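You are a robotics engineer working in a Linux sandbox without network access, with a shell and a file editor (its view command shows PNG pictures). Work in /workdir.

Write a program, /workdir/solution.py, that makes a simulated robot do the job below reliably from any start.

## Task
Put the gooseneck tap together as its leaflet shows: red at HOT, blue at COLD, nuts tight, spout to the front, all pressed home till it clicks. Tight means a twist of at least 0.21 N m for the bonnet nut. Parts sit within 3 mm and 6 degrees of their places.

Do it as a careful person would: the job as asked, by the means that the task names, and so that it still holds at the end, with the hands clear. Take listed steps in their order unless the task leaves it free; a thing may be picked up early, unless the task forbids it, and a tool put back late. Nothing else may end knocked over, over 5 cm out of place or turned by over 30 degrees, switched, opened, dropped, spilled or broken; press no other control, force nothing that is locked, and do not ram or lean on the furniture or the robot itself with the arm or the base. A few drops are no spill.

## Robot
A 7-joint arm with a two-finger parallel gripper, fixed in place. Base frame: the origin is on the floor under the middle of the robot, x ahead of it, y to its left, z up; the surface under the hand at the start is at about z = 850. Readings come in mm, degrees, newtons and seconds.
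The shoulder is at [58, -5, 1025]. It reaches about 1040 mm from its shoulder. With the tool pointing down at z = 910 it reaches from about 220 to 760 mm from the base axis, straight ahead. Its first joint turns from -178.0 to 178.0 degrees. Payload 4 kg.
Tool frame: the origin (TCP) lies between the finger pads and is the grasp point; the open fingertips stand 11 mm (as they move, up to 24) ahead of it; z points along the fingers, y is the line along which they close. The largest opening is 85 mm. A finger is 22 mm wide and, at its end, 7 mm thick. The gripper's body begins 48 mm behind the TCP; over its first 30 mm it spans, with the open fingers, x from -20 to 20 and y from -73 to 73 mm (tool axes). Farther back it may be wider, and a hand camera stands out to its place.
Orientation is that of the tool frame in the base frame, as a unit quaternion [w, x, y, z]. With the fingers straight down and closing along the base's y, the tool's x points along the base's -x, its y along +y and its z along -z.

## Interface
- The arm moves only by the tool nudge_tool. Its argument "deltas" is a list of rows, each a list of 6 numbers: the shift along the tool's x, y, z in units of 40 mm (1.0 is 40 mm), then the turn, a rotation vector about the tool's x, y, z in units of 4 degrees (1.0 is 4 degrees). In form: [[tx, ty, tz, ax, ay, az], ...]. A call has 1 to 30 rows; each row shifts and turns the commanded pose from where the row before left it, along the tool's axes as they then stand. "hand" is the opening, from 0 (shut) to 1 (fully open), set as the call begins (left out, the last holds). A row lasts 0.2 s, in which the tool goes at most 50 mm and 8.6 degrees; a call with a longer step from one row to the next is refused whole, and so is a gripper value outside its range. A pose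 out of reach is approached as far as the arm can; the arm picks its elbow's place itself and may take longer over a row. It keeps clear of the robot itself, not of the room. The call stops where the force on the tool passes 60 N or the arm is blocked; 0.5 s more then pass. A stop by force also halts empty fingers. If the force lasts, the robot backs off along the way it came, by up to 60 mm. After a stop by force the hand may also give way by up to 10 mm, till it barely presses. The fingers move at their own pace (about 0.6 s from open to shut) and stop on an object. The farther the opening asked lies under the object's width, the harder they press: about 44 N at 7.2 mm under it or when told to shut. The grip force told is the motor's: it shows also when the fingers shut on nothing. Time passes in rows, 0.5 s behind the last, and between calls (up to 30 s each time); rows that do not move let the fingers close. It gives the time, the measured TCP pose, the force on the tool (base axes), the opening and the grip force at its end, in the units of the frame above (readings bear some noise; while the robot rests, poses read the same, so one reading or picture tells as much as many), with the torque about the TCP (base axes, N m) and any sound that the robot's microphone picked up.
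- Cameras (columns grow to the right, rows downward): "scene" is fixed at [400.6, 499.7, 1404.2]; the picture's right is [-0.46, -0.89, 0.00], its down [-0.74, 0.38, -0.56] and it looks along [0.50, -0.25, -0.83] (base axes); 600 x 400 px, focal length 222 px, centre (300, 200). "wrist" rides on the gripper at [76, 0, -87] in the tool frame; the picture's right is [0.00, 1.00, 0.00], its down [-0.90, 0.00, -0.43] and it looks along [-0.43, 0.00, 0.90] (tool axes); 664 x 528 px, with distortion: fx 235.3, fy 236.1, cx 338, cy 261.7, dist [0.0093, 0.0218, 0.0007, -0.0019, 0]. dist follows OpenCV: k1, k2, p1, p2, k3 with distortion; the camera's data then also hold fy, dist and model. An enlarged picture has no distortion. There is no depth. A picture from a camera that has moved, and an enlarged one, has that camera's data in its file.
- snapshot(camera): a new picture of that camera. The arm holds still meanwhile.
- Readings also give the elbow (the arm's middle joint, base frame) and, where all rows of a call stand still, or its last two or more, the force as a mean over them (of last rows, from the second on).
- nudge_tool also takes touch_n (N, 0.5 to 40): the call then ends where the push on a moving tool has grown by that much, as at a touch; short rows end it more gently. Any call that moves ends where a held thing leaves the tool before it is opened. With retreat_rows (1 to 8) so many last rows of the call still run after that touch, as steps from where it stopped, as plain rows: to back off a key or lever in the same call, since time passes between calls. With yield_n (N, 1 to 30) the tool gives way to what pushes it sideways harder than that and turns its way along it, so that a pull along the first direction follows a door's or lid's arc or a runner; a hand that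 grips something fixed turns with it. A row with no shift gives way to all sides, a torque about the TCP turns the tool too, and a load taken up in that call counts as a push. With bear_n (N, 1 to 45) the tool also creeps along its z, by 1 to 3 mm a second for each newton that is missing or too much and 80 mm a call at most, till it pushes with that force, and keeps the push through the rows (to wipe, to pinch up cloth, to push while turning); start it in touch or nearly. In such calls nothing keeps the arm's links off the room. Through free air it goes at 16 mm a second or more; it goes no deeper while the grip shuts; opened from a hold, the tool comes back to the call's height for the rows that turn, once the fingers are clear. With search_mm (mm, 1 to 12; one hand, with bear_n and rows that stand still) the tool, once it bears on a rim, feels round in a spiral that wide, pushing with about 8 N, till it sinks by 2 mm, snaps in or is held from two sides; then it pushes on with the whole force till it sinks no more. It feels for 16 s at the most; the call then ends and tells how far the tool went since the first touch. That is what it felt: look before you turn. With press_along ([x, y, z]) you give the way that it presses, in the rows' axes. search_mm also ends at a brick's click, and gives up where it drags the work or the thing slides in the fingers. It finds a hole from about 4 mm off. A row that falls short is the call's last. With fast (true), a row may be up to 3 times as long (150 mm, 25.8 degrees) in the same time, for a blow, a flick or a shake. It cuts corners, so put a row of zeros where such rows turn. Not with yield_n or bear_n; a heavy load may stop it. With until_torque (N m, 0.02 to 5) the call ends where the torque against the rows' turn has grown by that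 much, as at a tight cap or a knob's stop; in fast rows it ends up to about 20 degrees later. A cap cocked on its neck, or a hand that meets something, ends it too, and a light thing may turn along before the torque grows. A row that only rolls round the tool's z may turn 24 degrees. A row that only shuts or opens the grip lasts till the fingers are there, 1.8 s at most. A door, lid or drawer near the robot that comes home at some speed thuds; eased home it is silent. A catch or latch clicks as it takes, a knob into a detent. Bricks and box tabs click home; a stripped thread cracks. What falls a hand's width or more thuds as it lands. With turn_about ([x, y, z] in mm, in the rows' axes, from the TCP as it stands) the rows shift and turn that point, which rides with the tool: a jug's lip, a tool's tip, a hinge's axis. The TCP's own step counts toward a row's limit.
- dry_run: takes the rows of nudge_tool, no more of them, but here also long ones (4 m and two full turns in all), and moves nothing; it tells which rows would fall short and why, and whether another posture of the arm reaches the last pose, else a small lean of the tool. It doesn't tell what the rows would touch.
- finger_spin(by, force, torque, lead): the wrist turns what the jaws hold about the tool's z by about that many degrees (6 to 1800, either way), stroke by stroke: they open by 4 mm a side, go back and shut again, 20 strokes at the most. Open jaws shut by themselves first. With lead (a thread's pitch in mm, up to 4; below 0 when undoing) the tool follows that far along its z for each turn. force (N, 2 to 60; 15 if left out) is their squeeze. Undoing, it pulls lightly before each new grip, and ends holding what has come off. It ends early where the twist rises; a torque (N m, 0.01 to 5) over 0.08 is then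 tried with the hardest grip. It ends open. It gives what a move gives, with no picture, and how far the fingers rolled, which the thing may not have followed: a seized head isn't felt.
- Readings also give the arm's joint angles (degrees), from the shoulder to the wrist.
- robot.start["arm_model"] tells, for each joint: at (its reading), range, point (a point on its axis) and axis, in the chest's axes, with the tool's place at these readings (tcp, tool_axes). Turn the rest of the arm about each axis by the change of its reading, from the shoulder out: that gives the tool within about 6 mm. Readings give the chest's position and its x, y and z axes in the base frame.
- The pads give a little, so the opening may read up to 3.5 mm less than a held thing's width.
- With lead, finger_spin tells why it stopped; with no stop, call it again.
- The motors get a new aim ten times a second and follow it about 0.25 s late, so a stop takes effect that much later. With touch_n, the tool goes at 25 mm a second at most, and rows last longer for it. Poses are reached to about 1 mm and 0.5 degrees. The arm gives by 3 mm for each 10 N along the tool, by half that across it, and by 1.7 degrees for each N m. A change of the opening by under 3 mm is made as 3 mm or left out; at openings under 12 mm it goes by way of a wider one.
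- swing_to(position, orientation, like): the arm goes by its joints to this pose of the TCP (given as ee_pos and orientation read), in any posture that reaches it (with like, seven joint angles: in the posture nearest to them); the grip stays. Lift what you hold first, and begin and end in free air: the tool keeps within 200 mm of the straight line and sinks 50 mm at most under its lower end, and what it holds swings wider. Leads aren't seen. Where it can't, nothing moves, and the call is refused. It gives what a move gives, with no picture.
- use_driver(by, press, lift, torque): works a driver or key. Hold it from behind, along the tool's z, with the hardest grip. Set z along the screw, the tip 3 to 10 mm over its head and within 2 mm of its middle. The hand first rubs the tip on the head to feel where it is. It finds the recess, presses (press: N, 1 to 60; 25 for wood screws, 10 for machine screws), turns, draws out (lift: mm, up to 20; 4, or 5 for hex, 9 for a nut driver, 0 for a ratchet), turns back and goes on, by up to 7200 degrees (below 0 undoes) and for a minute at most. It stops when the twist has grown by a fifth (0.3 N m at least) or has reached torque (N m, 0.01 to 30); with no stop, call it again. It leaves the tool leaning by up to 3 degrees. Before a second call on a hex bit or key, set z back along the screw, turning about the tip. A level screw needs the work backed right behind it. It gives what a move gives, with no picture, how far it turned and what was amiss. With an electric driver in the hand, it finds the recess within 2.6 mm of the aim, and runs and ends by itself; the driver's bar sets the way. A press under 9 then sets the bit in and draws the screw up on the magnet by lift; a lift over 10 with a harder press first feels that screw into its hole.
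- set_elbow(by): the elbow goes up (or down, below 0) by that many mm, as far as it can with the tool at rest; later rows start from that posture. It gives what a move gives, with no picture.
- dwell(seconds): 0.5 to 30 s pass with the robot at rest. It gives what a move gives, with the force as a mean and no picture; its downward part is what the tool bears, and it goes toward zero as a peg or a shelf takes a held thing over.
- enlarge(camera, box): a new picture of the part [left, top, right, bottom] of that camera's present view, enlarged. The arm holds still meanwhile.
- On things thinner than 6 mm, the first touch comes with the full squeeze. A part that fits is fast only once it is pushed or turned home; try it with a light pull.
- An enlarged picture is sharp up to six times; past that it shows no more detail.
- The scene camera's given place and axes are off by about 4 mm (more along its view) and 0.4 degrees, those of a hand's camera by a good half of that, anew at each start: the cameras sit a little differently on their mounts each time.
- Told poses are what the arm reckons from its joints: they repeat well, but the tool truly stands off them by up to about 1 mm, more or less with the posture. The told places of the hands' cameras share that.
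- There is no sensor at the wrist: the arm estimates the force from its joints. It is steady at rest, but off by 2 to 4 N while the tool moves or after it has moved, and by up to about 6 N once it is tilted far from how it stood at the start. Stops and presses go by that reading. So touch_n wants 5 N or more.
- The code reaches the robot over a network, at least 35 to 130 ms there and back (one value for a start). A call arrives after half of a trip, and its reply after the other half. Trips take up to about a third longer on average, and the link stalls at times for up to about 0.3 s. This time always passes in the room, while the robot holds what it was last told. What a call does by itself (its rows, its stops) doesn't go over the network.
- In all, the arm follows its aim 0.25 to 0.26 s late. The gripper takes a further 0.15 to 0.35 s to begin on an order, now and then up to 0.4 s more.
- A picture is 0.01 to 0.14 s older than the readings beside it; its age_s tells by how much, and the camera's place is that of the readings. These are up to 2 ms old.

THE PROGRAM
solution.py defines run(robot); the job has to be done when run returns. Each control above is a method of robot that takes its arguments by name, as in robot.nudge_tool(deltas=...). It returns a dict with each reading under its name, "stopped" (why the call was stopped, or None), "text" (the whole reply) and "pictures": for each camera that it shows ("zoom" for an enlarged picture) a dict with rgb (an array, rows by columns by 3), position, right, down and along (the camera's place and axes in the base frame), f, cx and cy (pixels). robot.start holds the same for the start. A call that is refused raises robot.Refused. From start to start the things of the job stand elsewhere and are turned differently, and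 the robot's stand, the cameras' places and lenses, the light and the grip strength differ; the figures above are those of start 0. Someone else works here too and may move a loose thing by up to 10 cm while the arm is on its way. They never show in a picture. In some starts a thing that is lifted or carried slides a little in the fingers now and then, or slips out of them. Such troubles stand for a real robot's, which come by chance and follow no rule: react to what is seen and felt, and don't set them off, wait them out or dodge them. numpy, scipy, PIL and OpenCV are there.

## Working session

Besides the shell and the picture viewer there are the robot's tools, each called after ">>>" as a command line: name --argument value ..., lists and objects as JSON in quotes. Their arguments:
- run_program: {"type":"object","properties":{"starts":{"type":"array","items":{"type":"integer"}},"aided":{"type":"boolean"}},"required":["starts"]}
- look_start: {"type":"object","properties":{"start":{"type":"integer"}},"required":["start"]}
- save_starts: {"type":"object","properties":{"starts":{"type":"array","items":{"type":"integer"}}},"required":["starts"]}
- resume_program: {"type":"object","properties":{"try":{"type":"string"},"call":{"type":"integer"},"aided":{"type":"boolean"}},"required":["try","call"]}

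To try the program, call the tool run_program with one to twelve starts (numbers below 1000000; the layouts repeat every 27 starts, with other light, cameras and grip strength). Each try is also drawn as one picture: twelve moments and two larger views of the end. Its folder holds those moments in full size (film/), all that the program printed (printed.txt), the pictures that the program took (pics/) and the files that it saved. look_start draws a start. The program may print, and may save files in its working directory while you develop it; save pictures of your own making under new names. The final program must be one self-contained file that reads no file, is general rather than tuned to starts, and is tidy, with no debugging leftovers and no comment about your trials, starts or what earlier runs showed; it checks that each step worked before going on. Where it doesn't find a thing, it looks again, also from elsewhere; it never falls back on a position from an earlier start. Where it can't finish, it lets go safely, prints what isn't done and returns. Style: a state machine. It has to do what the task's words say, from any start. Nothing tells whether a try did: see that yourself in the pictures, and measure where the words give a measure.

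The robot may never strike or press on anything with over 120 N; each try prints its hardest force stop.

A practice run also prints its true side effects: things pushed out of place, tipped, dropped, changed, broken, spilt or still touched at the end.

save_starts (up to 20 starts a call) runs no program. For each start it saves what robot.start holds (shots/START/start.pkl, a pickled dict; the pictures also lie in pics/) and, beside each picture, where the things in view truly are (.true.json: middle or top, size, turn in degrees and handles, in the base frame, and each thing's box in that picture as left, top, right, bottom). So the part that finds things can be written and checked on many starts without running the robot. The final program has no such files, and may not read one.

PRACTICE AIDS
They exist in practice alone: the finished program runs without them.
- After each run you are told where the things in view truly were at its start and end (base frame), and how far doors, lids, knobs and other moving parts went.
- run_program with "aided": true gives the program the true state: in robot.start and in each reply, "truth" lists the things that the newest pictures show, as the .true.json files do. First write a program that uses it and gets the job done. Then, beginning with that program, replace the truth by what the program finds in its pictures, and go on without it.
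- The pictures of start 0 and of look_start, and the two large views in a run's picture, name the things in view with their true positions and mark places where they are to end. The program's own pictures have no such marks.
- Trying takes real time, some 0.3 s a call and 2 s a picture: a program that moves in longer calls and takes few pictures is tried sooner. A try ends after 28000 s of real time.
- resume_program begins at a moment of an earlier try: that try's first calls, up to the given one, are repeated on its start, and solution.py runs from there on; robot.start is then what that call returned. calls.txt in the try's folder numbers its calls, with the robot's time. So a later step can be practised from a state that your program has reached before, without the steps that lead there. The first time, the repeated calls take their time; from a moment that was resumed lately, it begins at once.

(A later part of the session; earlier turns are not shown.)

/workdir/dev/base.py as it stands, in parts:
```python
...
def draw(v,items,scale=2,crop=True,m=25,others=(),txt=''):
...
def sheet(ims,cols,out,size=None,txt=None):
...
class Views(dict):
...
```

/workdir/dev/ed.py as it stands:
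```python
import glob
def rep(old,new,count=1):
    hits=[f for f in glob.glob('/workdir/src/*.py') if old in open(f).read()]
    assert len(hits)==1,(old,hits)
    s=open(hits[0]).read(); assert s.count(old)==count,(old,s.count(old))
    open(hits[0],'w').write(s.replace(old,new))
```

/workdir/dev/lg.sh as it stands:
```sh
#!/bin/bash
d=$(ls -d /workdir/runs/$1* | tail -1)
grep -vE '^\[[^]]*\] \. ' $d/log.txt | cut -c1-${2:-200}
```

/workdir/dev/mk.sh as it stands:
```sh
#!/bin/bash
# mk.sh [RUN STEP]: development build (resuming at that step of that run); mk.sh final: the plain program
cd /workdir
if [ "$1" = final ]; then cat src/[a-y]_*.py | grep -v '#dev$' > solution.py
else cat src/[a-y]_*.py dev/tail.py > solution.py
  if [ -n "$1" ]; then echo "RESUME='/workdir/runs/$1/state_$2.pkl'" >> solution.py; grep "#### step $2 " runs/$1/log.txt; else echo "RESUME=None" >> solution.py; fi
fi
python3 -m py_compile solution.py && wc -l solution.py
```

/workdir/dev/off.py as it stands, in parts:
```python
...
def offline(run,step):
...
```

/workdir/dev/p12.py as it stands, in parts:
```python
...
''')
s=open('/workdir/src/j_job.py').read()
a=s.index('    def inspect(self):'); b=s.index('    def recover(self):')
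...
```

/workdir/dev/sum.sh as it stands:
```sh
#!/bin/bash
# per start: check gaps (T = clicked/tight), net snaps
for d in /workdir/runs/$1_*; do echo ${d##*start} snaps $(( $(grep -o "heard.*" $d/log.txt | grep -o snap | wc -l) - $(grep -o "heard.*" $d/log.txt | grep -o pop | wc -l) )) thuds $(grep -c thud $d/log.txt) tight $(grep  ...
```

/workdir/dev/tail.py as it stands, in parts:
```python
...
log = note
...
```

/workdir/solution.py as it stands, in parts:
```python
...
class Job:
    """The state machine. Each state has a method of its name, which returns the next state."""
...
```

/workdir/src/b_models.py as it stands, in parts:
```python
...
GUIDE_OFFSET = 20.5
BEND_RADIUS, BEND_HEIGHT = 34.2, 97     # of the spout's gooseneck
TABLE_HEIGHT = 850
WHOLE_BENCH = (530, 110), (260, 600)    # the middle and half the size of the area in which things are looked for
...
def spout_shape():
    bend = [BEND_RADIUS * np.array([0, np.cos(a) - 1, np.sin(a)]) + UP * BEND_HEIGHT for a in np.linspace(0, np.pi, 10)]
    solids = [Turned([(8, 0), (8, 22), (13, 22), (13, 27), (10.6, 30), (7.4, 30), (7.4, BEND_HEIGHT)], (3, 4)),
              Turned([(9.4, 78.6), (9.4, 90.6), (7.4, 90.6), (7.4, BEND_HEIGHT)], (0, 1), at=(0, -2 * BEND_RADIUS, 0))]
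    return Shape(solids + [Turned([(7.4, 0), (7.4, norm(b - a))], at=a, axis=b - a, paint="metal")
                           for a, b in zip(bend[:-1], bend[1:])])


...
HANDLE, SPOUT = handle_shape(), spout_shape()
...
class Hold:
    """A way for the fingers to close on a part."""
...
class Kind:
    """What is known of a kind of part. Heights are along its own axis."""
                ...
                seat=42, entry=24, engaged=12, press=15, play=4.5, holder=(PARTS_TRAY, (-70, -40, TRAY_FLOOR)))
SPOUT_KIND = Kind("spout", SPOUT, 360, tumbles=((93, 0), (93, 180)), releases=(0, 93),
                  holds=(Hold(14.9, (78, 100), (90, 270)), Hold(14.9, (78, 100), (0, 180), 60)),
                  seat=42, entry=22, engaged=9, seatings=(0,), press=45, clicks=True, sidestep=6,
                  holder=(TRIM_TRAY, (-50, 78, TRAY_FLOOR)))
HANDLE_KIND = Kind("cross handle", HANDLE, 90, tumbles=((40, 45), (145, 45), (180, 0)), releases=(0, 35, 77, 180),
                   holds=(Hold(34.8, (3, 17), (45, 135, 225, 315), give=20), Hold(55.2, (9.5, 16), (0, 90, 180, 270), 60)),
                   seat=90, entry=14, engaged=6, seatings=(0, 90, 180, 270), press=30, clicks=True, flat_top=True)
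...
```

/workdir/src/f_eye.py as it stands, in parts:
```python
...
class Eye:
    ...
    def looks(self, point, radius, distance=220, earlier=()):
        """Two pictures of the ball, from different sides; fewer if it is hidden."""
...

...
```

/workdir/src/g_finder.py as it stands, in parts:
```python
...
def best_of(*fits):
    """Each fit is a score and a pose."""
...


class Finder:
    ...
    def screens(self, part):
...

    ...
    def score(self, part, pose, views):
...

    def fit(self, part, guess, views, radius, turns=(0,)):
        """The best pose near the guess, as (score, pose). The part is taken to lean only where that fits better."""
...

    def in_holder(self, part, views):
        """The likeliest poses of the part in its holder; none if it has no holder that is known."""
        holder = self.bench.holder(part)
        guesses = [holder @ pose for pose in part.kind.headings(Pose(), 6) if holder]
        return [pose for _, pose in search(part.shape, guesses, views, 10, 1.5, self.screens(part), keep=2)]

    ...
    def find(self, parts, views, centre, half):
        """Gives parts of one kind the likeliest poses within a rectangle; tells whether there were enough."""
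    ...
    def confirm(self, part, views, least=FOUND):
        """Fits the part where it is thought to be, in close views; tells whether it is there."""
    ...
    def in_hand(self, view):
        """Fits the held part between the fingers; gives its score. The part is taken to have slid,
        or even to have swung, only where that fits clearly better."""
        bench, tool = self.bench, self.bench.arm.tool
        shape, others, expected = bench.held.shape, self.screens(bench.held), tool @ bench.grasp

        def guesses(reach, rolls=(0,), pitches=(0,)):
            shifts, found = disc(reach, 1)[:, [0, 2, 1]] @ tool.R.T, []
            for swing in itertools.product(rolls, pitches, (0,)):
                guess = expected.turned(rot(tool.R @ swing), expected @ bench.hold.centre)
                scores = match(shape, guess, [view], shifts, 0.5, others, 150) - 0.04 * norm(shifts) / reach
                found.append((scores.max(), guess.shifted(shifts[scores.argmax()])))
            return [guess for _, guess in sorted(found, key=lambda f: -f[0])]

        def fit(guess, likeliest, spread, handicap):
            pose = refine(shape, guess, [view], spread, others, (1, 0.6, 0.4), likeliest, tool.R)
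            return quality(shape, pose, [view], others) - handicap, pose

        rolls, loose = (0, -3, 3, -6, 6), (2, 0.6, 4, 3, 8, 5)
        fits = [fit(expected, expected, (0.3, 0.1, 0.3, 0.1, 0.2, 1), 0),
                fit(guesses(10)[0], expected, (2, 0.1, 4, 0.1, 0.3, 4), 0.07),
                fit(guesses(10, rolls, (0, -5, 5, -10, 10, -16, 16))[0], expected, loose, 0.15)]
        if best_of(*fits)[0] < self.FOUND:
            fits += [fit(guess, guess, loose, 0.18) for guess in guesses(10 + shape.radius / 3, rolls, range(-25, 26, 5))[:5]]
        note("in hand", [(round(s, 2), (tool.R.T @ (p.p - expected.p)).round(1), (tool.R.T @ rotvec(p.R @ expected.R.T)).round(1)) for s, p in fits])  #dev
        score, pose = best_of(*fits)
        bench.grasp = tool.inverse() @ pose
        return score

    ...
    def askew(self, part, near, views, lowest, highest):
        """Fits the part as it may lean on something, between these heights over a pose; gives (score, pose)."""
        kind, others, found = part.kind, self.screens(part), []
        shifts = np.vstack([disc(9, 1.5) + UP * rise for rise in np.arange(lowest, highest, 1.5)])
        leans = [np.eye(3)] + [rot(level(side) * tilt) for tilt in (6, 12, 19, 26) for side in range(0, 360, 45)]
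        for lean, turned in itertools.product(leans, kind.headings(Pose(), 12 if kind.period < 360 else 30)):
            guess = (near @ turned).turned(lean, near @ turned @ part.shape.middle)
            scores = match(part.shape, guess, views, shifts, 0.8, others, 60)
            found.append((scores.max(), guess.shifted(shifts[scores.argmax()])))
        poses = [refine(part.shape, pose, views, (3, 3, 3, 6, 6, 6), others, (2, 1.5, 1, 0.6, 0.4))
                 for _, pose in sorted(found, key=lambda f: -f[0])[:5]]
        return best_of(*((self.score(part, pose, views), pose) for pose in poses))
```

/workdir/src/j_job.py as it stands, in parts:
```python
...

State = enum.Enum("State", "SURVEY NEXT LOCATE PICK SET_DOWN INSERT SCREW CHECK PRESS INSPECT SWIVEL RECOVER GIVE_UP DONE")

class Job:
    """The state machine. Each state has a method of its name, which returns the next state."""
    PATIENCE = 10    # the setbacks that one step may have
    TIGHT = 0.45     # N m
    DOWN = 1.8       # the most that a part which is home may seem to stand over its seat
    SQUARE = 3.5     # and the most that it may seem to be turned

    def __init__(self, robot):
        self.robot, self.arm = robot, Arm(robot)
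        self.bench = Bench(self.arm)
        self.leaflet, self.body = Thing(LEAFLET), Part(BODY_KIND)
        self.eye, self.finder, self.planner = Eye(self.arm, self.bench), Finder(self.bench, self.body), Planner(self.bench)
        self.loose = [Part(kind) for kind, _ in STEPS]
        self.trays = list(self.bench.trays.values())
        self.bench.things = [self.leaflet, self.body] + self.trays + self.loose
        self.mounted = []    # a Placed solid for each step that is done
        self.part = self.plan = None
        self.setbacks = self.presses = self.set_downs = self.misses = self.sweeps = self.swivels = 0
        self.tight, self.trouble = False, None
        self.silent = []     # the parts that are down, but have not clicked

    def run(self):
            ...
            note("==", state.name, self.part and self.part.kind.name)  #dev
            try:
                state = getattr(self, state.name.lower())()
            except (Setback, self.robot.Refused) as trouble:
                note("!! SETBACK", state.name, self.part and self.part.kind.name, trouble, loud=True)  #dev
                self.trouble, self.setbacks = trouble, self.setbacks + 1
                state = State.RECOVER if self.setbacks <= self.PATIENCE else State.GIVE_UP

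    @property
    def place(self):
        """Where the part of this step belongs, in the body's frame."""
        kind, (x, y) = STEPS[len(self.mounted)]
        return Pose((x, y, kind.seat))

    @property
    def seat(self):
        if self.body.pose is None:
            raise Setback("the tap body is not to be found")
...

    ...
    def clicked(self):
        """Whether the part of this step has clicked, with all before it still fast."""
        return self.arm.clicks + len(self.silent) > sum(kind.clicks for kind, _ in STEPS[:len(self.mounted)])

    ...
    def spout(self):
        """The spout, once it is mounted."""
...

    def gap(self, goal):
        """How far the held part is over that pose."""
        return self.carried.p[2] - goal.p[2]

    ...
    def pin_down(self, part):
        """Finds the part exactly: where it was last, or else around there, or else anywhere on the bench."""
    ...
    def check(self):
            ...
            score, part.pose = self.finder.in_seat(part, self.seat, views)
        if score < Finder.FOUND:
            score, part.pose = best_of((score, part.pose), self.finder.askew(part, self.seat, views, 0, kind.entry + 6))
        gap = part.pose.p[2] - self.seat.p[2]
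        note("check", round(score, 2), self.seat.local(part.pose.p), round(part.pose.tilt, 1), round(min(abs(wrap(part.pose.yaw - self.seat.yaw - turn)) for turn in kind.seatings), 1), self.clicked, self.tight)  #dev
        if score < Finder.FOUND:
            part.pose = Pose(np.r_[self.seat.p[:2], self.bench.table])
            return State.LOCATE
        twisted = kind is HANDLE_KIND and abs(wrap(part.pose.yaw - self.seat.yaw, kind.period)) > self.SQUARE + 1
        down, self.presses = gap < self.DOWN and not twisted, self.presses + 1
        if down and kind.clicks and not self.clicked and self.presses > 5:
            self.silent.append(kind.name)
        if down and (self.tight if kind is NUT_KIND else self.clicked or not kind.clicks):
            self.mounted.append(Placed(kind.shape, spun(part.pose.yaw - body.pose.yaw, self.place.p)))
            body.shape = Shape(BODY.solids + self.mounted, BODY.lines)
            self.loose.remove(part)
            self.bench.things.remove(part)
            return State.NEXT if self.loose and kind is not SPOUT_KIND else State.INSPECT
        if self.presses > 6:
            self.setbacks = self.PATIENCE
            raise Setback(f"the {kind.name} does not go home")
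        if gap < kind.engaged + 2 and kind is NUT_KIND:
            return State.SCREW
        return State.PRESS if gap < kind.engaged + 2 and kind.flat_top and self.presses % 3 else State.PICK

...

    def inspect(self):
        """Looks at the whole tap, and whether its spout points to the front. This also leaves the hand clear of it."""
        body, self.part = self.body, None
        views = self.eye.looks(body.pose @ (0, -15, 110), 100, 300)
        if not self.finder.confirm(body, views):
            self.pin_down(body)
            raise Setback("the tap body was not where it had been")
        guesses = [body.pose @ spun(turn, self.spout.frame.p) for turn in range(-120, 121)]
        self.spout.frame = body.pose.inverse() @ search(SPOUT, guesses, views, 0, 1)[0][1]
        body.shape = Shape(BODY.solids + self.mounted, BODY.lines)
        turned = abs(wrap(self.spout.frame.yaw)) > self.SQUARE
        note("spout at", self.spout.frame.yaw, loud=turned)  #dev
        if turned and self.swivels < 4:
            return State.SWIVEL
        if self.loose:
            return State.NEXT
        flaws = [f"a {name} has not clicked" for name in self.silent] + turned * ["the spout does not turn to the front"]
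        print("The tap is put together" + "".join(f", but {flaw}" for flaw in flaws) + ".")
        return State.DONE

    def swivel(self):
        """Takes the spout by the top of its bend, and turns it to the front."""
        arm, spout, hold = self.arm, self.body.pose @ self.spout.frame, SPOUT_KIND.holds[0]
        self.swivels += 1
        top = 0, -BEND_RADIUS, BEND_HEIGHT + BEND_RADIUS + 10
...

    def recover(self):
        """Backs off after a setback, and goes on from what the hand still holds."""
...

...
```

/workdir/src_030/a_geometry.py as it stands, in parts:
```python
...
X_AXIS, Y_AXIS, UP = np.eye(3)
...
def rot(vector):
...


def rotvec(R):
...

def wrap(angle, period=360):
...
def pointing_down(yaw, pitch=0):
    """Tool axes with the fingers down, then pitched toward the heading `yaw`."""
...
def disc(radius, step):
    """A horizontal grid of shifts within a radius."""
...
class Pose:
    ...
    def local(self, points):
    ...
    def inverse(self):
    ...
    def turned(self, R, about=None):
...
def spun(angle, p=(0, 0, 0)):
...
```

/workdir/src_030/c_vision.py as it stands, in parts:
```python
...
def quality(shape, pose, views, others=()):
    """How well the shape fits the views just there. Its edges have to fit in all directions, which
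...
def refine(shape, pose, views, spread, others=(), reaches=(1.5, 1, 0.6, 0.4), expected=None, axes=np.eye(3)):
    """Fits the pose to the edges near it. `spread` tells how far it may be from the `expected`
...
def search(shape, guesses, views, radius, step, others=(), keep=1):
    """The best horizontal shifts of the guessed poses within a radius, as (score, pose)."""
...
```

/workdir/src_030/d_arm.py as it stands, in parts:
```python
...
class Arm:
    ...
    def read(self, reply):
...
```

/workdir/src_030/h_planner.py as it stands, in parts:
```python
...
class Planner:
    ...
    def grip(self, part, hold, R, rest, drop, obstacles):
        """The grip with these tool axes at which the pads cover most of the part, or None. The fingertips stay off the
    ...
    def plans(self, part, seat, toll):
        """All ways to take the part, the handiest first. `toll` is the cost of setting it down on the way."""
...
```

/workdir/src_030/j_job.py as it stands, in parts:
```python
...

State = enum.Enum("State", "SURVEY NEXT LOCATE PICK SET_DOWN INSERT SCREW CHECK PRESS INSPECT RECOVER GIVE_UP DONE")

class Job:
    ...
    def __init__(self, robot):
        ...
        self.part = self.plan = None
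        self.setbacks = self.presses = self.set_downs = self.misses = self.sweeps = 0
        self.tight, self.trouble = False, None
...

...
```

```bash
cd /workdir/dev; cat > e40.py <<'EOF'
from ed import rep
import re
# no swivel
s=open('/workdir/src/j_job.py').read()
a=s.index('    def swivel(self):'); b=s.index('    def recover(self):')
s=s[:a]+s[b:]
a=s.index('    def inspect(self):'); b=s.index('    def recover(self):')
s=s[:a]+'''    def inspect(self):
        """A last look at the whole tap, which also leaves the hand clear of it."""
        self.part = None
        if not self.finder.confirm(self.body, self.eye.looks(self.body.pose @ (0, -15, 110), 100, 300)):
            self.pin_down(self.body)
        print("The tap is put together" + "".join(f", but {flaw}" for flaw in self.flaws) + ".")
        return State.DONE

'''+s[b:]
a=s.index('    @property\n    def spout(self):'); b=s.index('    def gap(self, goal):')
s=s[:a]+s[b:]
open('/workdir/src/j_job.py','w').write(s)
rep(' INSPECT SWIVEL RECOVER',' INSPECT RECOVER')
rep(' = self.sweeps = self.swivels = 0',' = self.sweeps = 0')
rep("SQUARE = 3.5     # and","SQUARE = 4.5     # and")
rep('''        self.silent = []     # the parts that are down, but have not clicked
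''','''        self.silent = 0      # how many parts are down, but have not clicked
        self.flaws = []      # what could not be put right
''')
rep("self.arm.clicks + len(self.silent) >","self.arm.clicks + self.silent >")
rep('''        twisted = kind is HANDLE_KIND and abs(wrap(part.pose.yaw - self.seat.yaw, kind.period)) > self.SQUARE + 1
        down, self.presses = gap < self.DOWN and not twisted, self.presses + 1
        if down and kind.clicks and not self.clicked and self.presses > 5:
            self.silent.append(kind.name)
''','''        twisted = kind.clicks and kind.period and abs(wrap(part.pose.yaw - self.seat.yaw, kind.period)) > self.SQUARE
        if twisted and kind is SPOUT_KIND and self.clicked:    # to pull at it would lift the tap
            self.flaws.append("the spout has latched askew")
            twisted = False
        down, self.presses = gap < self.DOWN and not twisted, self.presses + 1
        if down and kind.clicks and not self.clicked and self.presses > 5:
            self.flaws.append(f"a {kind.name} has not clicked")
            self.silent += 1
''')
rep("return State.NEXT if self.loose and kind is not SPOUT_KIND else State.INSPECT","return State.NEXT if self.loose else State.INSPECT")
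rep("BEND_RADIUS, BEND_HEIGHT = 34.2, 97     # of the spout's gooseneck\n","")
rep('''    bend = [BEND_RADIUS * np.array([0, np.cos(a) - 1, np.sin(a)]) + UP * BEND_HEIGHT for a in np.linspace(0, np.pi, 10)]
''','''    radius, height = 34.2, 97    # of the gooseneck
    bend = [radius * np.array([0, np.cos(a) - 1, np.sin(a)]) + UP * height for a in np.linspace(0, np.pi, 10)]
''')
rep("(7.4, 30), (7.4, BEND_HEIGHT)]","(7.4, 30), (7.4, height)]")
rep("(7.4, 90.6), (7.4, BEND_HEIGHT)], (0, 1), at=(0, -2 * BEND_RADIUS, 0))]","(7.4, 90.6), (7.4, height)], (0, 1), at=(0, -2 * radius, 0))]")
rep('''SPOUT_KIND = Kind("spout", SPOUT, 360, tumbles=((93, 0), (93, 180)), releases=(0, 93),
                  holds=(Hold(14.9, (78, 100), (90, 270)), Hold(14.9, (78, 100), (0, 180), 60)),
''','''# The spout is best held with the camera on the side of its outlet; from the other side the hand hides how it is turned.
SPOUT_KIND = Kind("spout", SPOUT, 360, tumbles=((93, 0), (93, 180)), releases=(0, 93),
                  holds=(Hold(14.9, (78, 100), (90,)), Hold(14.9, (78, 100), (270,), 45), Hold(14.9, (78, 100), (0, 180), 60)),
''')
EOF
python e40.py; cat > t35.py <<'EOF'
from off import *
import base,re
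g=base.Finder.find.__globals__; g['note']=lambda *a,**k: None
for run in sorted(glob.glob('/workdir/runs/030_*')+glob.glob('/workdir/runs/028_*')+glob.glob('/workdir/runs/027_*')):
    try: job=offline(run,7)
    except Exception as e: continue
    part=job.part
    if part.pose is None: print(run[-2:],'none'); continue
    ps=job.planner.plans(part,job.seat,50)
    print(run[-2:],[(round(p.cost),round(p.grip.yaw),round(180-p.grip.tilt),p.release) for p in ps[:4]],flush=True)
EOF
python t35.py
```

```text
41 [(6, 90, 0, None), (54, -90, 0, None)]
45 [(6, 90, 0, None), (51, -90, 0, None)]
48 [(6, 90, 0, None)]
50 [(6, 90, 0, None), (51, -90, 0, None)]
51 [(6, 90, 0, None), (51, -90, 0, None)]
52 [(6, 90, 0, None), (51, -90, 0, None)]
53 [(6, 90, 0, None), (51, -90, 0, None)]
57 [(6, 90, 0, None), (51, -90, 0, None)]
61 [(6, 90, 0, None), (51, -90, 0, None)]
46 [(55, 90, 14, 0), (56, 90, 10, 0), (57, 90, 8, 0), (60, 90, 4, 0)]
47 [(51, -90, 0, None), (52, 90, 2, 0), (52, 90, 2, 0), (52, 90, 4, 0)]
49 [(6, 90, 0, None), (59, -90, 0, None)]
54 [(6, 90, 0, None), (51, -90, 0, None)]
55 [(12, 90, 0, None), (62, -90, 0, None)]
56 [(10, 90, 0, None), (51, -90, 0, None)]
58 [(6, 90, 0, None), (51, -90, 0, None)]
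59 [(6, 90, 0, None), (59, -90, 0, None)]
62 [(51, -90, 0, None), (52, 90, 2, 0), (52, 90, 2, 0), (52, 90, 4, 0)]
63 [(11, 90, 0, None), (56, -90, 0, None)]
64 [(28, 90, 0, None), (44, 90, 6, None), (48, 90, 12, None), (73, -90, 0, None)]
65 [(12, 90, 0, None), (57, -90, 0, None)]
66 [(6, 90, 0, None), (51, -90, 0, None)]
67 [(11, 90, 0, None), (51, -90, 0, None)]
68 [(6, 90, 0, None), (54, -90, 0, None)]
69 [(6, 90, 0, None), (51, -90, 0, None)]
70 [(6, 90, 0, None)]
71 [(6, 90, 0, None), (51, -90, 0, None)]
72 [(6, 90, 0, None), (51, -90, 0, None)]
73 [(55, 90, 14, 0), (57, 90, 10, 0), (57, 90, 8, 0), (60, 90, 4, 0)]
74 [(51, -90, 0, None), (52, 90, 2, 0), (52, 90, 2, 0), (52, 90, 4, 0)]
75 [(6, 90, 0, None)]
76 [(6, 90, 0, None), (59, -90, 0, None)]
```

```bash
cd /workdir/dev; cat > e41.py <<'EOF'
from ed import rep
rep("Hold(14.9, (78, 100), (270,), 45), Hold(14.9, (78, 100), (0, 180), 60)),",
    "Hold(14.9, (78, 100), (270,), 12),\n                         Hold(14.9, (78, 100), (0, 180), 60)),")
rep('''    def in_holder(self, part, views):''','''    def swivelled(self, part, fit, views, play):
        """The fit, or for the spout a clearly better one with its outlet turned aside, and shifted by about `play`."""
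        turns, spread = range(-15, 16, 2) if part.kind is SPOUT_KIND else (), (play,) * 5 + (0.4,)
        poses = [refine(part.shape, fit[1] @ spun(turn), views, spread, self.screens(part)) for turn in turns]
        return best_of(fit, *((self.score(part, pose, views) - 0.04, pose) for pose in poses))

    def in_holder(self, part, views):''')
rep('''        score, pose = best_of(*fits)
        bench.grasp''','''        score, pose = self.swivelled(bench.held, best_of(*fits), [view], 0.2)
        bench.grasp''')
rep('''        return best_of(*((self.score(part, pose, views), pose) for pose in poses))
''','''        return self.swivelled(part, best_of(*((self.score(part, pose, views), pose) for pose in poses)), views, 2)
''')
EOF
python e41.py; cat > t36.py <<'EOF'
from off import *
import base,re
g=base.Finder.find.__globals__; g['note']=lambda *a,**k: None
run='030_start73'; V=Views(run); job=offline(run,7); part=job.part; others=job.finder.screens(part); seat=job.seat
vs=[V[n] for n in (331,333,335,337,341)]
s,p=job.finder.askew(part,seat,vs[:4],0,28); print('askew',s,seat.local(p.p),p.tilt,wrap(p.yaw-seat.yaw))
for run in sorted(glob.glob('/workdir/runs/030_*')):
    V=Views(run); L=open(run+'/log.txt').read().split('#### step ')[8]
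    n=int(re.findall(r'\[(\d+) \d+s\] in hand',L)[-1]); m=re.findall(r'plan \d+ \[([^]]*)\] (\S+) (\S+)',L)[-1]
    out=[]
    for t in (0,8):
        grip=Pose([float(x) for x in m[0].split()],pointing_down(float(m[1]))); v=V[n]; job=offline(run,7); part=job.part; job.arm.tool=v.tool
        job.bench.held,job.bench.hold,job.bench.grasp=part,part.kind.holds[0],grip.inverse()@spun(t); v.screens=v.screens[:1]+[(part.shape,v.tool@job.bench.grasp)]
        e=v.tool@grip.inverse(); t0=time.time(); s=job.finder.in_hand(v); p=v.tool@job.bench.grasp
        out.append(f"{s:.2f} d{(v.tool.R.T@(p.p-e.p)).round(1)} a{(v.tool.R.T@rotvec(p.R@e.R.T)).round(1)} {time.time()-t0:.0f}s")
    print(run[-2:],m[1],*out,flush=True)
EOF
python t36.py
```

```text
askew 0.4048218281335302 [-0.56 -0.9  12.86] 7.783800492766919 6.260729901725426
65 -90 0.74 d[-0.2 -0.1 -0. ] a[ 0.   0.1 -0.3] 2s 0.73 d[-0.2 -0.1 -0. ] a[-0.   0.1 -7.9] 2s
66 90 0.64 d[-0.2 -0.1  3.3] a[-0.2  0.   1.1] 2s 0.24 d[-57.5  -8.9  -5.1] a[ 10.5 -22.9 -19.3] 4s
67 -90 0.78 d[-0.6 -0.1 -0.2] a[-0.   0.2 -0.3] 2s 0.79 d[-0.6 -0.1 -0.2] a[-0.1  0.2 -7.7] 2s
68 90 0.59 d[0.3 0.  0.1] a[ 0.  -0.2  0. ] 2s 0.59 d[-0.1 -0.1  0. ] a[-0.1  0.2  0.4] 4s
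69 -90 0.75 d[0.  0.1 0.1] a[ 0.1  0.  -0.3] 3s 0.74 d[0.  0.  0.1] a[ 0.   0.  -7.9] 2s
70 90 0.60 d[-0.2  0.   0.3] a[0.1 0.  0.4] 2s 0.14 d[ 5.4 -0.  -3.2] a[-0.  -0.2 -2.8] 4s
71 90 0.68 d[0.1 0.  0.1] a[ 0.1 -0.1  0. ] 2s 0.21 d[-1.6 -0.1  9.3] a[ 2.1 -3.  -8.9] 4s
72 90 0.66 d[-0.  -0.1  1.3] a[0.  0.1 0.3] 2s 0.30 d[-59.3   0.  -18.6] a[  1.7 -25.4  -7.3] 4s
73 -90 0.60 d[-0.2  0.3 -0. ] a[ 0.3  0.1 10.8] 2s 0.68 d[2.3 1.  1.4] a[-1.1  5.7 -7.7] 2s
74 -90 0.81 d[-0.6 -0.  -0.2] a[-0.   0.2 -0. ] 3s 0.81 d[-0.6 -0.  -0.2] a[-0.   0.2 -7.7] 2s
75 90 0.63 d[-2.3 -0.   5.9] a[-0.1  0.  -1.2] 2s 0.63 d[-0.2 -0.   0.3] a[-0.1  0.1 -0.7] 4s
76 90 0.66 d[-1.3  0.1  7.3] a[ 0.2  0.1 -1.3] 2s 0.32 d[-50.8  -4.5  24.7] a[  1.8 -25.    3. ] 4s
```

```bash
cd /workdir/dev; cat > e42.py <<'EOF'
from ed import rep
rep('''    def swivelled(self, part, fit, views, play):
        """The fit, or for the spout a clearly better one with its outlet turned aside, and shifted by about `play`."""
        turns, spread = range(-15, 16, 2) if part.kind is SPOUT_KIND else (), (play,) * 5 + (0.4,)
        poses = [refine(part.shape, fit[1] @ spun(turn), views, spread, self.screens(part)) for turn in turns]
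        return best_of(fit, *((self.score(part, pose, views) - 0.04, pose) for pose in poses))

''','')
rep('''        score, pose = self.swivelled(bench.held, best_of(*fits), [view], 0.2)
''','''        score, pose = best_of(*fits)
''')
rep('''        return self.swivelled(part, best_of(*((self.score(part, pose, views), pose) for pose in poses)), views, 2)
''','''        score, pose = best_of(*((self.score(part, pose, views), pose) for pose in poses))
        poses = [refine(part.shape, pose @ spun(turn), views, (2, 2, 2, 2, 2, 0.3), others, (2, 1.5, 1, 0.6, 0.4))
                 for turn in range(-16, 17, 2) if kind is SPOUT_KIND]
        return best_of((score, pose), *((self.score(part, pose, views), pose) for pose in poses))
''')
rep('''        def guesses(reach, rolls=(0,), pitches=(0,)):
            shifts, found = disc(reach, 1)[:, [0, 2, 1]] @ tool.R.T, []
            for swing in itertools.product(rolls, pitches, (0,)):
                guess = expected.turned(rot(tool.R @ swing), expected @ bench.hold.centre)
''','''        def guesses(reach, rolls=(0,), pitches=(0,), turns=(0,)):
            shifts, found = disc(reach, 1)[:, [0, 2, 1]] @ tool.R.T, []
            for roll, pitch, turn in itertools.product(rolls, pitches, turns):
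                guess = (expected @ spun(turn)).turned(rot(tool.R @ (roll, pitch, 0)), expected @ bench.hold.centre)
''')
rep('''        rolls, loose = (0, -3, 3, -6, 6), (2, 0.6, 4, 3, 8, 5)
''','''        outlet_shows = shape is SPOUT and bench.grasp.R[0, 1] < 0.5
        rolls, loose = (0, -3, 3, -6, 6), (2, 0.6, 4, 3, 8, 5)
''')
rep('''                fit(guesses(10)[0], expected, (2, 0.1, 4, 0.1, 0.3, 4), 0.07),
''','''                fit(guesses(10, turns=range(-12, 13) if outlet_shows else (0,))[0], expected, (2, 0.1, 4, 0.1, 0.3, 4), 0.07),
''')
EOF
python e42.py; python t36.py
```

```text
askew 0.4617209492640825 [-0.42 -0.35 12.9 ] 8.736008626711364 7.217327962678837
65 -90 0.74 d[-0.2 -0.1 -0. ] a[ 0.   0.1 -0.3] 1s 0.73 d[-0.2 -0.1 -0. ] a[-0.   0.1 -7.9] 1s
66 90 0.63 d[-0.2 -0.   3.5] a[-0.  -0.   0.3] 1s 0.63 d[-0.2 -0.   3.5] a[-0.  -0.   0.3] 1s
67 -90 0.78 d[-0.6 -0.1 -0.2] a[-0.   0.2 -0.3] 1s 0.79 d[-0.6 -0.1 -0.2] a[-0.1  0.2 -7.7] 1s
68 90 0.59 d[0.3 0.  0.1] a[ 0.  -0.2  0. ] 1s 0.57 d[-0.5  0.   1.2] a[ 0.1 -0.  -0.1] 1s
69 -90 0.75 d[0.  0.1 0.1] a[ 0.1  0.  -0.3] 1s 0.74 d[0.  0.  0.1] a[ 0.   0.  -7.9] 1s
70 90 0.60 d[-0.2  0.   0.3] a[0.1 0.  0.4] 1s 0.24 d[1.1 0.  7.3] a[ 0.1 -0.1  0.8] 3s
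71 90 0.68 d[0.1 0.  0.1] a[ 0.1 -0.1  0. ] 1s 0.58 d[-1.4 -0.   7.3] a[-0.   0.  -0.7] 1s
72 90 0.63 d[-0.   0.   1.2] a[0.  0.1 0.3] 1s 0.63 d[-0.   0.   1.2] a[0.  0.1 0.3] 1s
73 -90 0.58 d[-0.2  0.2 -0. ] a[ 0.2  0.1 -0.2] 1s 0.57 d[2.2 0.9 1.4] a[-0.9  5.7 -6.8] 1s
74 -90 0.81 d[-0.6 -0.  -0.2] a[-0.   0.2 -0. ] 1s 0.81 d[-0.6 -0.  -0.2] a[-0.   0.2 -7.7] 1s
75 90 0.64 d[-0.3 -0.   0.8] a[-0.1  0.  -0.7] 1s 0.64 d[-0.3 -0.   0.8] a[-0.1  0.  -0.7] 1s
76 90 0.63 d[-1.4 -0.   1.8] a[-0. -0. -1.] 1s 0.64 d[-1.4 -0.   1.9] a[-0. -0. -1.] 1s
```

```bash
cd /workdir; for d in runs/030_* runs/028_start{49,55,59,63}; do echo ${d##*/}; python3 - <<EOF
import re
L=open('$d/log.txt').read().split('#### step ')[8]
for l in L.split('\n'):
    if re.search(r'\] (plan|in hand|pressed|touch|at entry)',l): print('   ',re.sub(r'[()]','',l)[:200])
EOF
done | grep -A6 -E "^0(30_start(66|68|70|71|72|75|76)|28)" | cut -c1-190
```

```text
030_start66
    [241 1919s] plan 6 [0. 0. 102.47] -90 0 27.9 None 2
    [262 1999s] plan 284 [-18.19 0. 85.79] 0 100 27.9 93 9
    [268 2013s] in hand [0.2, [-0.3, -0., -0.2], [0., -0.2, 0.3], 0.07, [-1.9, -0., -0.8], [0., 0., 0.4], 0.17, [-0.7, -0.9, -1.2], [-5.5, -5.1, -0.]]
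    [280 2055s] plan 154 [-16.85 0. 93.41] 0 48 27.9 0 45
    [286 2068s] in hand [0.71, [-0., -0., -0.], [0., 0., -0.1], 0.64, [0., -0., -0.1], [0., 0.1, -0.1], 0.56, [0.8, -0.2, -0.4], [1.8, 1.7, 1.1]]
    [289 2085s] in hand [0.55, [0.1, -0., 0.1], [-0., 0., 0.2], 0.48, [0.1, -0., 0.5], [-0., 0.1, 0.2], 0.42, [0.8, -0.2, -0.5], [0.1, 1.4, 0.2]]
--
030_start68
    [254 1930s] plan 6 [0. 0. 102.47] 90 0 27.9 None 2
    [264 1963s] in hand [0.6, [-0.1, 0., 0.3], [0.1, 0., 0.1], 0.59, [-1.2, 0., 1.1], [0.1, 0., -0.1], 0.48, [-1.9, -0.3, 0.7], [0.3, -0.4, -0.2]]
    [268 1975s] at entry [-0.83 0.2 24.13] 0.4
    [270 1984s] touch at gap 1.2 [0.06 -0.17 1.23]
    [273 1998s] pressed to gap -6.5 [0.59 -2.28 -6.54] 1
030_start69
--
030_start70
    [237 1836s] plan 5 [0. 0. 102.47] 90 0 27.9 None 2
    [246 1869s] in hand [0.67, [-0.2, 0., 0.1], [0., 0.1, 0.3], 0.51, [-0.9, -0., 6.], [-0.1, 0., -0.1], 0.37, [2.2, -0.1, 3.5], [0.1, 2., -0.3]]
    [250 1881s] at entry [0.61 0.71 25.42] 0.0
    [252 1891s] touch at gap 0.7 [-0.4 -0.2 0.72]
    [253 1895s] pressed to gap -0.5 [0.15 -0.45 -0.48] 1
030_start71
    [255 1998s] plan 6 [0. 0. 102.47] 90 0 27.9 None 2
    [265 2036s] in hand [0.7, [-0.2, 0., -0.], [0.1, 0.1, 0.2], 0.56, [-1.2, -0., 4.6], [-0.1, 0.1, 0.1], 0.55, [1.6, -0.6, 0.8], [0.6, 1.8, -0.6]]
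    [269 2047s] at entry [-0.06 0.19 25.58] 0.2
    [270 2054s] touch at gap 1.2 [-0.18 -0.39 1.18]
    [273 2067s] pressed to gap -4.1 [-0.22 0.04 -4.12] 1
030_start72
    [254 1947s] plan 6 [0. 0. 102.47] 90 0 27.9 None 2
    [263 1975s] in hand [0.67, [-0.2, -0., 0.4], [-0., 0., 0.1], 0.63, [-1.2, 0., 0.9], [0., 0., -0.2], 0.56, [-3.1, 0.5, 0.2], [-0.2, -1.1, 0.]]
    [267 1986s] at entry [0.18 -0.42 24.44] 0.1
    [269 1995s] touch at gap 1.3 [0.11 0.35 1.34]
    [272 2009s] pressed to gap -6.9 [0.34 1.04 -6.85] 1
030_start73
--
030_start75
    [239 1943s] plan 7 [0. 0. 102.47] 90 0 27.9 None 2
    [248 1975s] in hand [0.7, [-0.1, -0., -0.1], [0., 0.1, -0.7], 0.57, [-2.1, 0.1, 5.4], [0.2, 0., -0.3], 0.47, [-1.9, 0.2, 5.8], [0.2, -0.4, -0.4]]
    [252 1986s] at entry [-0.38 0.6 24.37] 0.4
    [253 1995s] touch at gap 0.9 [-0.08 0.18 0.86]
    [255 2005s] pressed to gap -0.7 [-0.26 -1.43 -0.73] 1
030_start76
    [300 2049s] plan 7 [0. 0. 102.47] 90 0 27.9 None 2
    [310 2083s] in hand [0.61, [-0.1, -0., 0.1], [-0., 0.1, -0.5], 0.61, [-1.2, 0., 4.], [0.1, 0., -0.5], 0.46, [-0.7, 0.4, 5.8], [0., 1., -0.7]]
    [314 2094s] at entry [-0.08 0.32 25.75] 0.2
    [316 2103s] touch at gap -1.5 [-0.44 0.64 -1.53]
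    [318 2113s] pressed to gap -4.9 [0.27 -0.16 -4.85] 1
028_start49
    [231 1457s] plan 7 [0. 0. 102.47] 90 0 27.9 None 2
    [241 1480s] in hand [0.61, [-0., 0., -0.2], [-0., 0.1, -0.], 0.54, [-0.1, -0., -0.7], [-0., 0.1, 0.], 0.5, [2.6, -0., 0.3], [0.1, 2.8, -0.2]]
    [245 1489s] at entry [0.34 -0.53 25.97] 0.2
    [246 1495s] touch at gap 1.1 [0.69 -0.06 1.07]
    [248 1502s] pressed to gap -0.8 [0.8 -0.89 -0.82] 1
028_start55
    [258 1609s] plan 12 [0. 0. 102.47] 90 0 27.9 None 2
    [267 1634s] in hand [0.65, [-0.1, 0., 0.1], [0.1, 0., -0.7], 0.45, [-2.8, -0., 2.8], [-0., 0.1, -0.1], 0.48, [-2.2, -0., 9.9], [0.5, 0., -0.9]]
    [271 1644s] at entry [-0.18 0.24 24.65] 0.0
    [272 1649s] touch at gap 1.2 [-0.01 0.12 1.15]
    [274 1656s] pressed to gap -0.7 [0.07 -0.57 -0.74] 1
028_start59
    [246 1492s] plan 4 [0. 0. 102.47] 90 0 27.9 None 2
    [255 1517s] in hand [0.71, [0.1, -0., -0.3], [-0.1, 0.1, 0.3], 0.54, [0., 0., 5.2], [0.1, 0., -0.3], 0.53, [-2.5, -0.3, -0.6], [-0.1, -0.9, 0.3]]
    [259 1527s] at entry [0. 0.09 24.95] 0.1
    [260 1533s] touch at gap 1.0 [0.08 0.62 0.95]
    [263 1543s] pressed to gap -6.7 [-0.27 -2.14 -6.74] 1
028_start63
    [236 1553s] plan 11 [0. 0. 102.47] 90 0 27.9 None 2
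    [245 1573s] in hand [0.65, [-0.2, 0., 0.6], [0.1, -0., 0.4], 0.44, [0., -0., 6.6], [-0.1, -0., 0.], 0.42, [-3.1, 0.4, 5.1], [-0.3, -1.4, 0.1]]
    [249 1581s] at entry [0.02 0.36 24.68] 0.1
    [251 1586s] touch at gap 1.1 [0. 0.05 1.08]
    [254 1596s] pressed to gap -8.2 [-0. -0.43 -8.22] 1
```

```bash
cd /workdir/dev; cat > e43.py <<'EOF'
from ed import rep
rep('''# The spout is best held with the camera on the side of its outlet; from the other side the hand hides how it is turned.
''','')
rep("holds=(Hold(14.9, (78, 100), (90,)), Hold(14.9, (78, 100), (270,), 12),\n                         Hold(14.9, (78, 100), (0, 180), 60)),",
    "holds=(Hold(14.9, (78, 100), (90, 270)), Hold(14.9, (78, 100), (0, 180), 60)),")
rep('''        outlet_shows = shape is SPOUT and bench.grasp.R[0, 1] < 0.5
''','''        turns = range(-12, 13) if shape is SPOUT and bench.grasp.R[0, 1] < 0.5 else (0,)    # where its outlet shows
''')
rep("guesses(10, turns=range(-12, 13) if outlet_shows else (0,))[0]","guesses(10, turns=turns)[0]")
EOF
python e43.py; cd ..; dev/lg.sh 030_start73 170 | sed -n '/#### step 7/,/#### step 8/p'; grep -nE "^(30[0-9]|31[0-9]|32[0-9]|33[0-1])\b" runs/030_start73/calls.txt | cut -c1-120
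```

```text
[266 2014s] #### step 7 after call 266
[266 2014s] == LOCATE spout
[270 2024s] confirm spout 0.78 [679. -180.8 922.6] 4.9 2.3 | truth off [-1. 0.2 -1.4] yaw 5.0 tilt 2
[270 2024s] == PICK spout
[272 2029s] plan 24 [0. 0. 102.47] -90 0 27.9 None 2
[274 2032s] still spout 0.82 [0. -0.75 0.] [0.08 -0.56 0.01] -0.25
[279 2053s] == INSERT spout
[281 2072s] in hand [(-0.01, ([0., -0., -0.]), ([-0., -0., -0.1])), (-0.08, ([-4.8, 0.1, 2.]), ([0.1, 0.1, 0.5])), (-0.13, ([4., 1.7, 22.]), ([0.5, -8.7, 5.6]))]
[281 2072s] !! SETBACK INSERT spout the part is not to be seen in the hand
[281 2072s] == RECOVER spout
[283 2081s] == INSERT spout
[285 2086s] in hand [(-0.05, ([-0.1, -0., -0.]), ([0., 0., -0.2])), (-0.11, ([-6.3, 0., 4.2]), ([0., 0.2, 0.5])), (-0.07, ([5.4, 1.4, 19.5]), ([0.8, -6.1, 6.2]))]
[285 2086s] !! SETBACK INSERT spout the part is not to be seen in the hand
[285 2086s] == RECOVER spout
[289 2103s] == INSERT spout
[291 2112s] in hand [(-0.1, ([-0.1, 0.1, 0.]), ([0.1, 0., -0.1])), (-0.13, ([-1.9, 0.1, 4.7]), ([0.1, 0.1, 2.])), (0.05, ([6.4, -0.3, 15.9]), ([0.7, -5., 1.8]))]
[291 2112s] !! SETBACK INSERT spout the part is not to be seen in the hand
[291 2112s] == RECOVER spout
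[293 2121s] == INSERT spout
[295 2126s] in hand [(0.16, ([0.1, 0., 0.]), ([0., -0., -0.2])), (0.2, ([3.4, -0., 3.6]), ([-0., -0., -0.6])), (0.22, ([3.6, -0.1, 9.1]), ([0., 3.2, -0.8]))]
[297 2131s] in hand [(0.37, ([-0., -0., -0.]), ([-0., 0., -0.1])), (0.32, ([-0.3, -0., -0.5]), ([-0., 0., -0.])), (0.22, ([1.4, 0.4, 3.8]), ([-0.2, 5.9, 0.9]))]
[298 2134s] still tap body 0.6 [0. 0. 0.] [0.24 0.04 0.] 0.1
[301 2141s] at entry [-0.59 -0.68 24.67] 0.2
[303 2147s] touch at gap 17.5 [0.28 -1.06 17.47]
[304 2151s] touch at gap 17.4 [0.26 -1.26 17.37]
[306 2211s] touch at gap 13.7 [-5.54 -1.62 13.73]
[308 2226s] touch at gap 7.5 [-6.94 -0.16 7.46]
[309 2231s] !! SETBACK INSERT spout the part has slid off its seat
[309 2231s] == RECOVER spout
[311 2239s] == INSERT spout
[313 2243s] in hand [(0.21, ([0., -0., -0.]), ([-0., -0., 0.])), (0.14, ([-0.4, -0., -2.9]), ([-0.1, 0., -0.1])), (0.04, ([-3., 2.8, -8.9]), ([-1.7, 7.4, 2.]))]
[314 2246s] still tap body 0.59 [0. 0.75 0.] [0.13 0.3 0.] 0.0
[317 2257s] at entry [-1.2 -0.14 24.87] 0.4
[319 2263s] touch at gap 16.8 [-0.3 0.29 16.77]
[320 2267s] touch at gap 16.8 [-0.29 0.09 16.77]
[322 2305s] touch at gap 5.8 [-2.99 -2.83 5.81]
[326 2323s] pressed to gap -18.5 [-0.58 2.53 -18.48] 0
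[329 2336s] == CHECK spout
[333 2346s] confirm tap body 0.52 [628.4 64.3 910.4] -85.1 0.0 | truth off [-1.6 0.3 25.4] yaw -85.0 tilt 0
[333 2347s] check again 0.2 [-0.07 -0.39 7.53]
[337 2422s] check 0.36 [0.07 -1.54 12.5] 6.7 0.4 False False
[337 2422s] == PICK spout
[339 2454s] plan 11 [0. 0. 102.47] -90 0 27.9 None 7
[341 2456s] still spout 0.44 [0. 0. 0.] [0.15 0.26 -0.] 0.24
[346 2488s] == INSERT spout
[348 2492s] in hand [(0.65, ([0.1, 0.1, 0.1]), ([0.1, 0., -0.2])), (0.58, ([-1., 0.1, 3.]), ([0.1, 0.1, -0.3])), (0.52, ([2.5, 0.4, 1.1]), ([-0.4, 5.2, -3.9]))]
[349 2495s] still tap body 0.59 [0.75 0. 0.] [0.31 -0. -0.] 0.07
[352 2504s] at entry [-0.35 -0.13 24.61] 0.2
[353 2508s] touch at gap 19.6 [-0.49 -0.62 19.61]
[354 2516s] touch at gap 1.8 [-0.26 -0.53 1.81]
[357 2531s] pressed to gap -1.9 [-0.18 6.64 -1.88] 1
[360 2542s] == CHECK spout
[364 2553s] confirm tap body 0.53 [628.6 64.5 910.4] -85.3 0.0 | truth off [-1.4 0.5 25.4] yaw -85.0 tilt 0
[364 2554s] check 0.36 [0.17 0.05 0.62] 0.2 0.4 True False
[364 2554s] == NEXT spout
[364 2554s] #### step 8 after call 364
300:300 784.9 s nudge_tool
301:301 785.9 s nudge_tool
302:302 786.9 s nudge_tool
303:303 788.7 s nudge_tool
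304:304 790.0 s nudge_tool
305:305 807.2 s nudge_tool
306:306 808.5 s nudge_tool
307:307 811.5 s nudge_tool
308:308 812.8 s nudge_tool
309:309 814.1 s nudge_tool
310:310 815.1 s nudge_tool
311:311 817.1 s nudge_tool
312:312 818.3 s nudge_tool
313:313 818.4 s enlarge
314:314 819.4 s enlarge
315:315 821.1 s nudge_tool
316:316 823.7 s nudge_tool
317:317 824.7 s nudge_tool
318:318 825.7 s nudge_tool
319:319 827.5 s nudge_tool
320:320 828.8 s nudge_tool
321:321 838.9 s nudge_tool
322:322 840.3 s nudge_tool
323:323 841.7 s nudge_tool
324:324 843.1 s nudge_tool
325:325 844.4 s nudge_tool
326:326 845.9 s nudge_tool
327:327 847.3 s nudge_tool
328:328 849.1 s nudge_tool
329:329 850.7 s nudge_tool
330:330 852.9 s nudge_tool
331:331 853.0 s enlarge
```

```bash
cd /workdir; dev/mk.sh 030_start73 7; cat >> solution.py <<'EOF'
_loc = Job.locate
def _loc2(self):
    Job.locate = _loc
    return State.CHECK
Job.locate = _loc2
EOF
```

```text
[266 2014s] #### step 7 after call 266
2075 solution.py
```

>>> resume_program --try "030_start73" --call 329

```text
start 73: the program ran to its end; ended at 1372 s after 214 calls; force stops 0; side effects: none; picture: runs/032_start73/film.png
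truly, at the start (base frame, mm): tap body middle [630.0, 64.0, 885.0], turned -85.0 degrees; hot cartridge middle [546.0, 234.0, 881.0], turned -134.0 degrees; bell cover middle [604.0, 459.0, 877.0], turned 91.0 degrees; cold cartridge middle [542.0, 184.0, 881.0], turned -97.0 degrees; bell cover middle [695.0, 343.0, 877.0], turned 1.0 degrees; drain pull rod middle [561.0, 460.0, 894.0], turned -90.0 degrees; bonnet nut middle [586.0, 303.0, 862.0], turned -101.0 degrees; cross handle middle [492.0, -118.0, 867.0], turned -28.0 degrees; hot button middle [632.0, -272.0, 862.0], turned 77.0 degrees; bonnet nut middle [603.0, 357.0, 862.0], turned 23.0 degrees; cross handle middle [571.0, -291.0, 867.0], turned 179.0 degrees; cold button middle [571.0, -106.0, 862.0], turned -22.0 degrees; gooseneck spout middle [680.0, -181.0, 924.0], turned 5.0 degrees; tap parts tray middle [600.0, 390.0, 864.0], turned -90.0 degrees
truly, at the end (base frame, mm): tap body middle [629.0, 65.0, 885.0], turned -84.0 degrees; bell cover middle [624.0, 116.0, 914.0], turned 131.0 degrees; bell cover middle [634.0, 14.0, 914.0], turned 41.0 degrees; drain pull rod middle [651.0, 67.0, 931.0], turned -96.0 degrees; cross handle middle [624.0, 115.0, 952.0], turned 95.0 degrees; hot button middle [624.0, 115.0, 966.0], turned -161.0 degrees; cross handle middle [634.0, 14.0, 952.0], turned -174.0 degrees; cold button middle [634.0, 14.0, 966.0], turned 24.0 degrees; gooseneck spout middle [597.0, 62.0, 962.0], turned -85.0 degrees; tap trim tray middle [613.0, -178.0, 863.0], turned -78.0 degrees; gooseneck tap leaflet middle [865.0, 90.0, 983.0], turned -90.0 degrees
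truly, parts that move: saturday lid of the weekly pill box turns from 0 (shut) to 120 (open) degrees: -0 at the start, -0 to -0 on the way, -0 at the end
!! SETBACK PICK spout the spout is not where it was
The tap is put together.
```

```bash
cd /workdir; dev/lg.sh 032_start73 190 | sed -n '1,/#### step 8/p'; dev/sum.sh 032
```

```text
[-1 1353s] == SURVEY None
[-1 1353s] == NEXT None
[-1 1353s] #### step 7 after call 0
[-1 1353s] == LOCATE spout
[-1 1353s] == CHECK spout
[4 1363s] confirm tap body 0.55 [628.7 64.3 910.4] -85.3 0.0 | truth off [-1.3 0.3 25.4] yaw -85.0 tilt 0
[4 1368s] check again 0.26 [-0.05 -0.51 6.87]
[9 1439s] check 0.45 [1.66 -1.04 12.61] 7.9 6.1 False False
[9 1439s] == PICK spout
[11 1470s] plan 12 [0. 0. 102.47] -90 0 27.9 None 8
[13 1472s] still spout 0.23 [3.75 -0.75 0.] [0.17 -0.61 0.] 1.06
[13 1472s] !! SETBACK PICK spout the spout is not where it was
[13 1472s] == RECOVER spout
[16 1475s] == CHECK spout
[20 1484s] confirm tap body 0.55 [628.5 64.2 910.4] -85.3 0.0 | truth off [-1.5 0.2 25.4] yaw -85.0 tilt 0
[20 1490s] check again 0.24 [-0.16 -0.21 6.3]
[25 1562s] check 0.41 [-0.26 -1.54 12.63] 5.6 13.9 False False
[25 1562s] == PICK spout
[28 1585s] plan 12 [0. 0. 102.47] -90 0 27.9 None 6
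[30 1586s] still spout 0.44 [0. 0. 0.] [-0.03 0.27 -0.] -0.27
[35 1607s] == INSERT spout
[37 1610s] in hand [(0.51, ([0.3, 0., 0.1]), ([-0., -0.1, 0.2])), (0.59, ([-1.1, 0.1, 5.]), ([0.1, 0.1, 2.6])), (0.52, ([1.8, 0.4, 3.2]), ([0.1, 4.2, 3.]))]
[38 1612s] still tap body 0.58 [0. 0. 0.] [0.03 -0.08 -0.] 0.17
[41 1618s] at entry [-0.77 0.82 25.48] 0.3
[43 1623s] touch at gap 17.8 [0.36 -0.38 17.78]
[44 1625s] touch at gap 17.8 [0.34 -0.57 17.78]
[46 1648s] touch at gap -1.8 [0.33 -3.4 -1.82]
[49 1658s] pressed to gap -6.3 [-1.2 1.85 -6.3] 1
[52 1666s] == CHECK spout
[56 1674s] confirm tap body 0.56 [627.7 64.4 910.4] -84.6 0.0 | truth off [-2.3 0.4 25.4] yaw -85.0 tilt 0
[56 1680s] check 0.75 [0.07 -0.08 -0.13] 0.2 0.1 True False
[56 1680s] == NEXT spout
[56 1680s] #### step 8 after call 56
73 snaps 5 thuds 0 tight gaps 12.6 12.6 -0.1T 0.3T -0.0T 0.1T 0.2T
```

```bash
cd /workdir/dev; cat > t37.py <<'EOF'
from off import *
import base,re
g=base.Finder.find.__globals__; g['note']=lambda *a,**k: None
job=offline('030_start73',7); part=job.part; others=job.finder.screens(part); seat=job.seat
V=Views('032_start73'); N=sorted(V.info); print(N[:14]); ims=[]
for ns in (N[:4],N[5:9]):
    vs=[V[n] for n in ns]
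    s,p=job.finder.askew(part,seat,vs,0,28); print('askew',s,seat.local(p.p),p.tilt,wrap(p.yaw-seat.yaw))
    ims+=[draw(v,[(SPOUT,p)],2,others=others) for v in vs]
    for t in range(-10,11,2):
        q=p@spun(t)
        for k in range(3): q=refine(SPOUT,q,vs,(3,3,3,4,4,3),others,(3,2,1.5,1,.6,.4))
        print('   ',t,round(quality(SPOUT,q,vs,others),2),round(wrap(q.yaw-seat.yaw),1),round(q.tilt,1),seat.local(q.p).round(1))
sheet(ims,4,'m1.png',460)
EOF
python t37.py
```

```text
[2, 4, 6, 9, 13, 18, 20, 22, 25, 30, 37, 38, 54, 56]
askew 0.4488947372445028 [ 1.56 -0.74 12.68] 7.9229042183504665 5.838184331708277
    -10 0.46 -7.0 9.3 [ 0.7  0.6 13. ]
    -8 0.46 -8.1 9.8 [ 0.3  1.  13.1]
    -6 0.48 -6.7 10.0 [ 0.2  1.2 13.1]
    -4 0.45 -1.6 9.6 [ 0.4  0.9 13. ]
    -2 0.45 3.8 8.5 [ 1.2 -0.  12.7]
    0 0.45 5.4 8.5 [ 1.1 -0.  12.7]
    2 0.45 5.5 8.4 [ 0.9 -0.  12.8]
    4 0.69 9.9 9.9 [ 0.2  1.2 12.5]
    6 0.69 9.9 9.9 [ 0.2  1.2 12.5]
    8 0.69 9.9 9.9 [ 0.2  1.2 12.5]
    10 0.53 11.7 10.0 [ 0.2  1.2 13.1]
askew 0.5410963963495831 [ 0.94 -0.17 12.7 ] 8.543185972664597 11.404015240783963
    -10 0.45 -1.2 10.3 [ 0.1  1.2 13.1]
    -8 0.45 1.7 10.3 [ 0.   1.2 13.1]
    -6 0.45 1.7 10.3 [ 0.   1.2 13.1]
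    -4 0.65 10.2 10.0 [ 0.2  1.1 12.7]
    -2 0.65 10.2 10.0 [ 0.1  1.1 12.7]
    0 0.65 10.2 10.0 [ 0.1  1.1 12.7]
    2 0.65 10.2 10.0 [ 0.1  1.1 12.7]
    4 0.65 10.2 10.0 [ 0.1  1.1 12.7]
    6 0.49 13.9 10.0 [ 0.3  1.  13. ]
    8 0.43 18.0 9.9 [ 0.3  0.9 13. ]
    10 0.41 20.0 9.9 [ 0.4  0.9 13. ]
```

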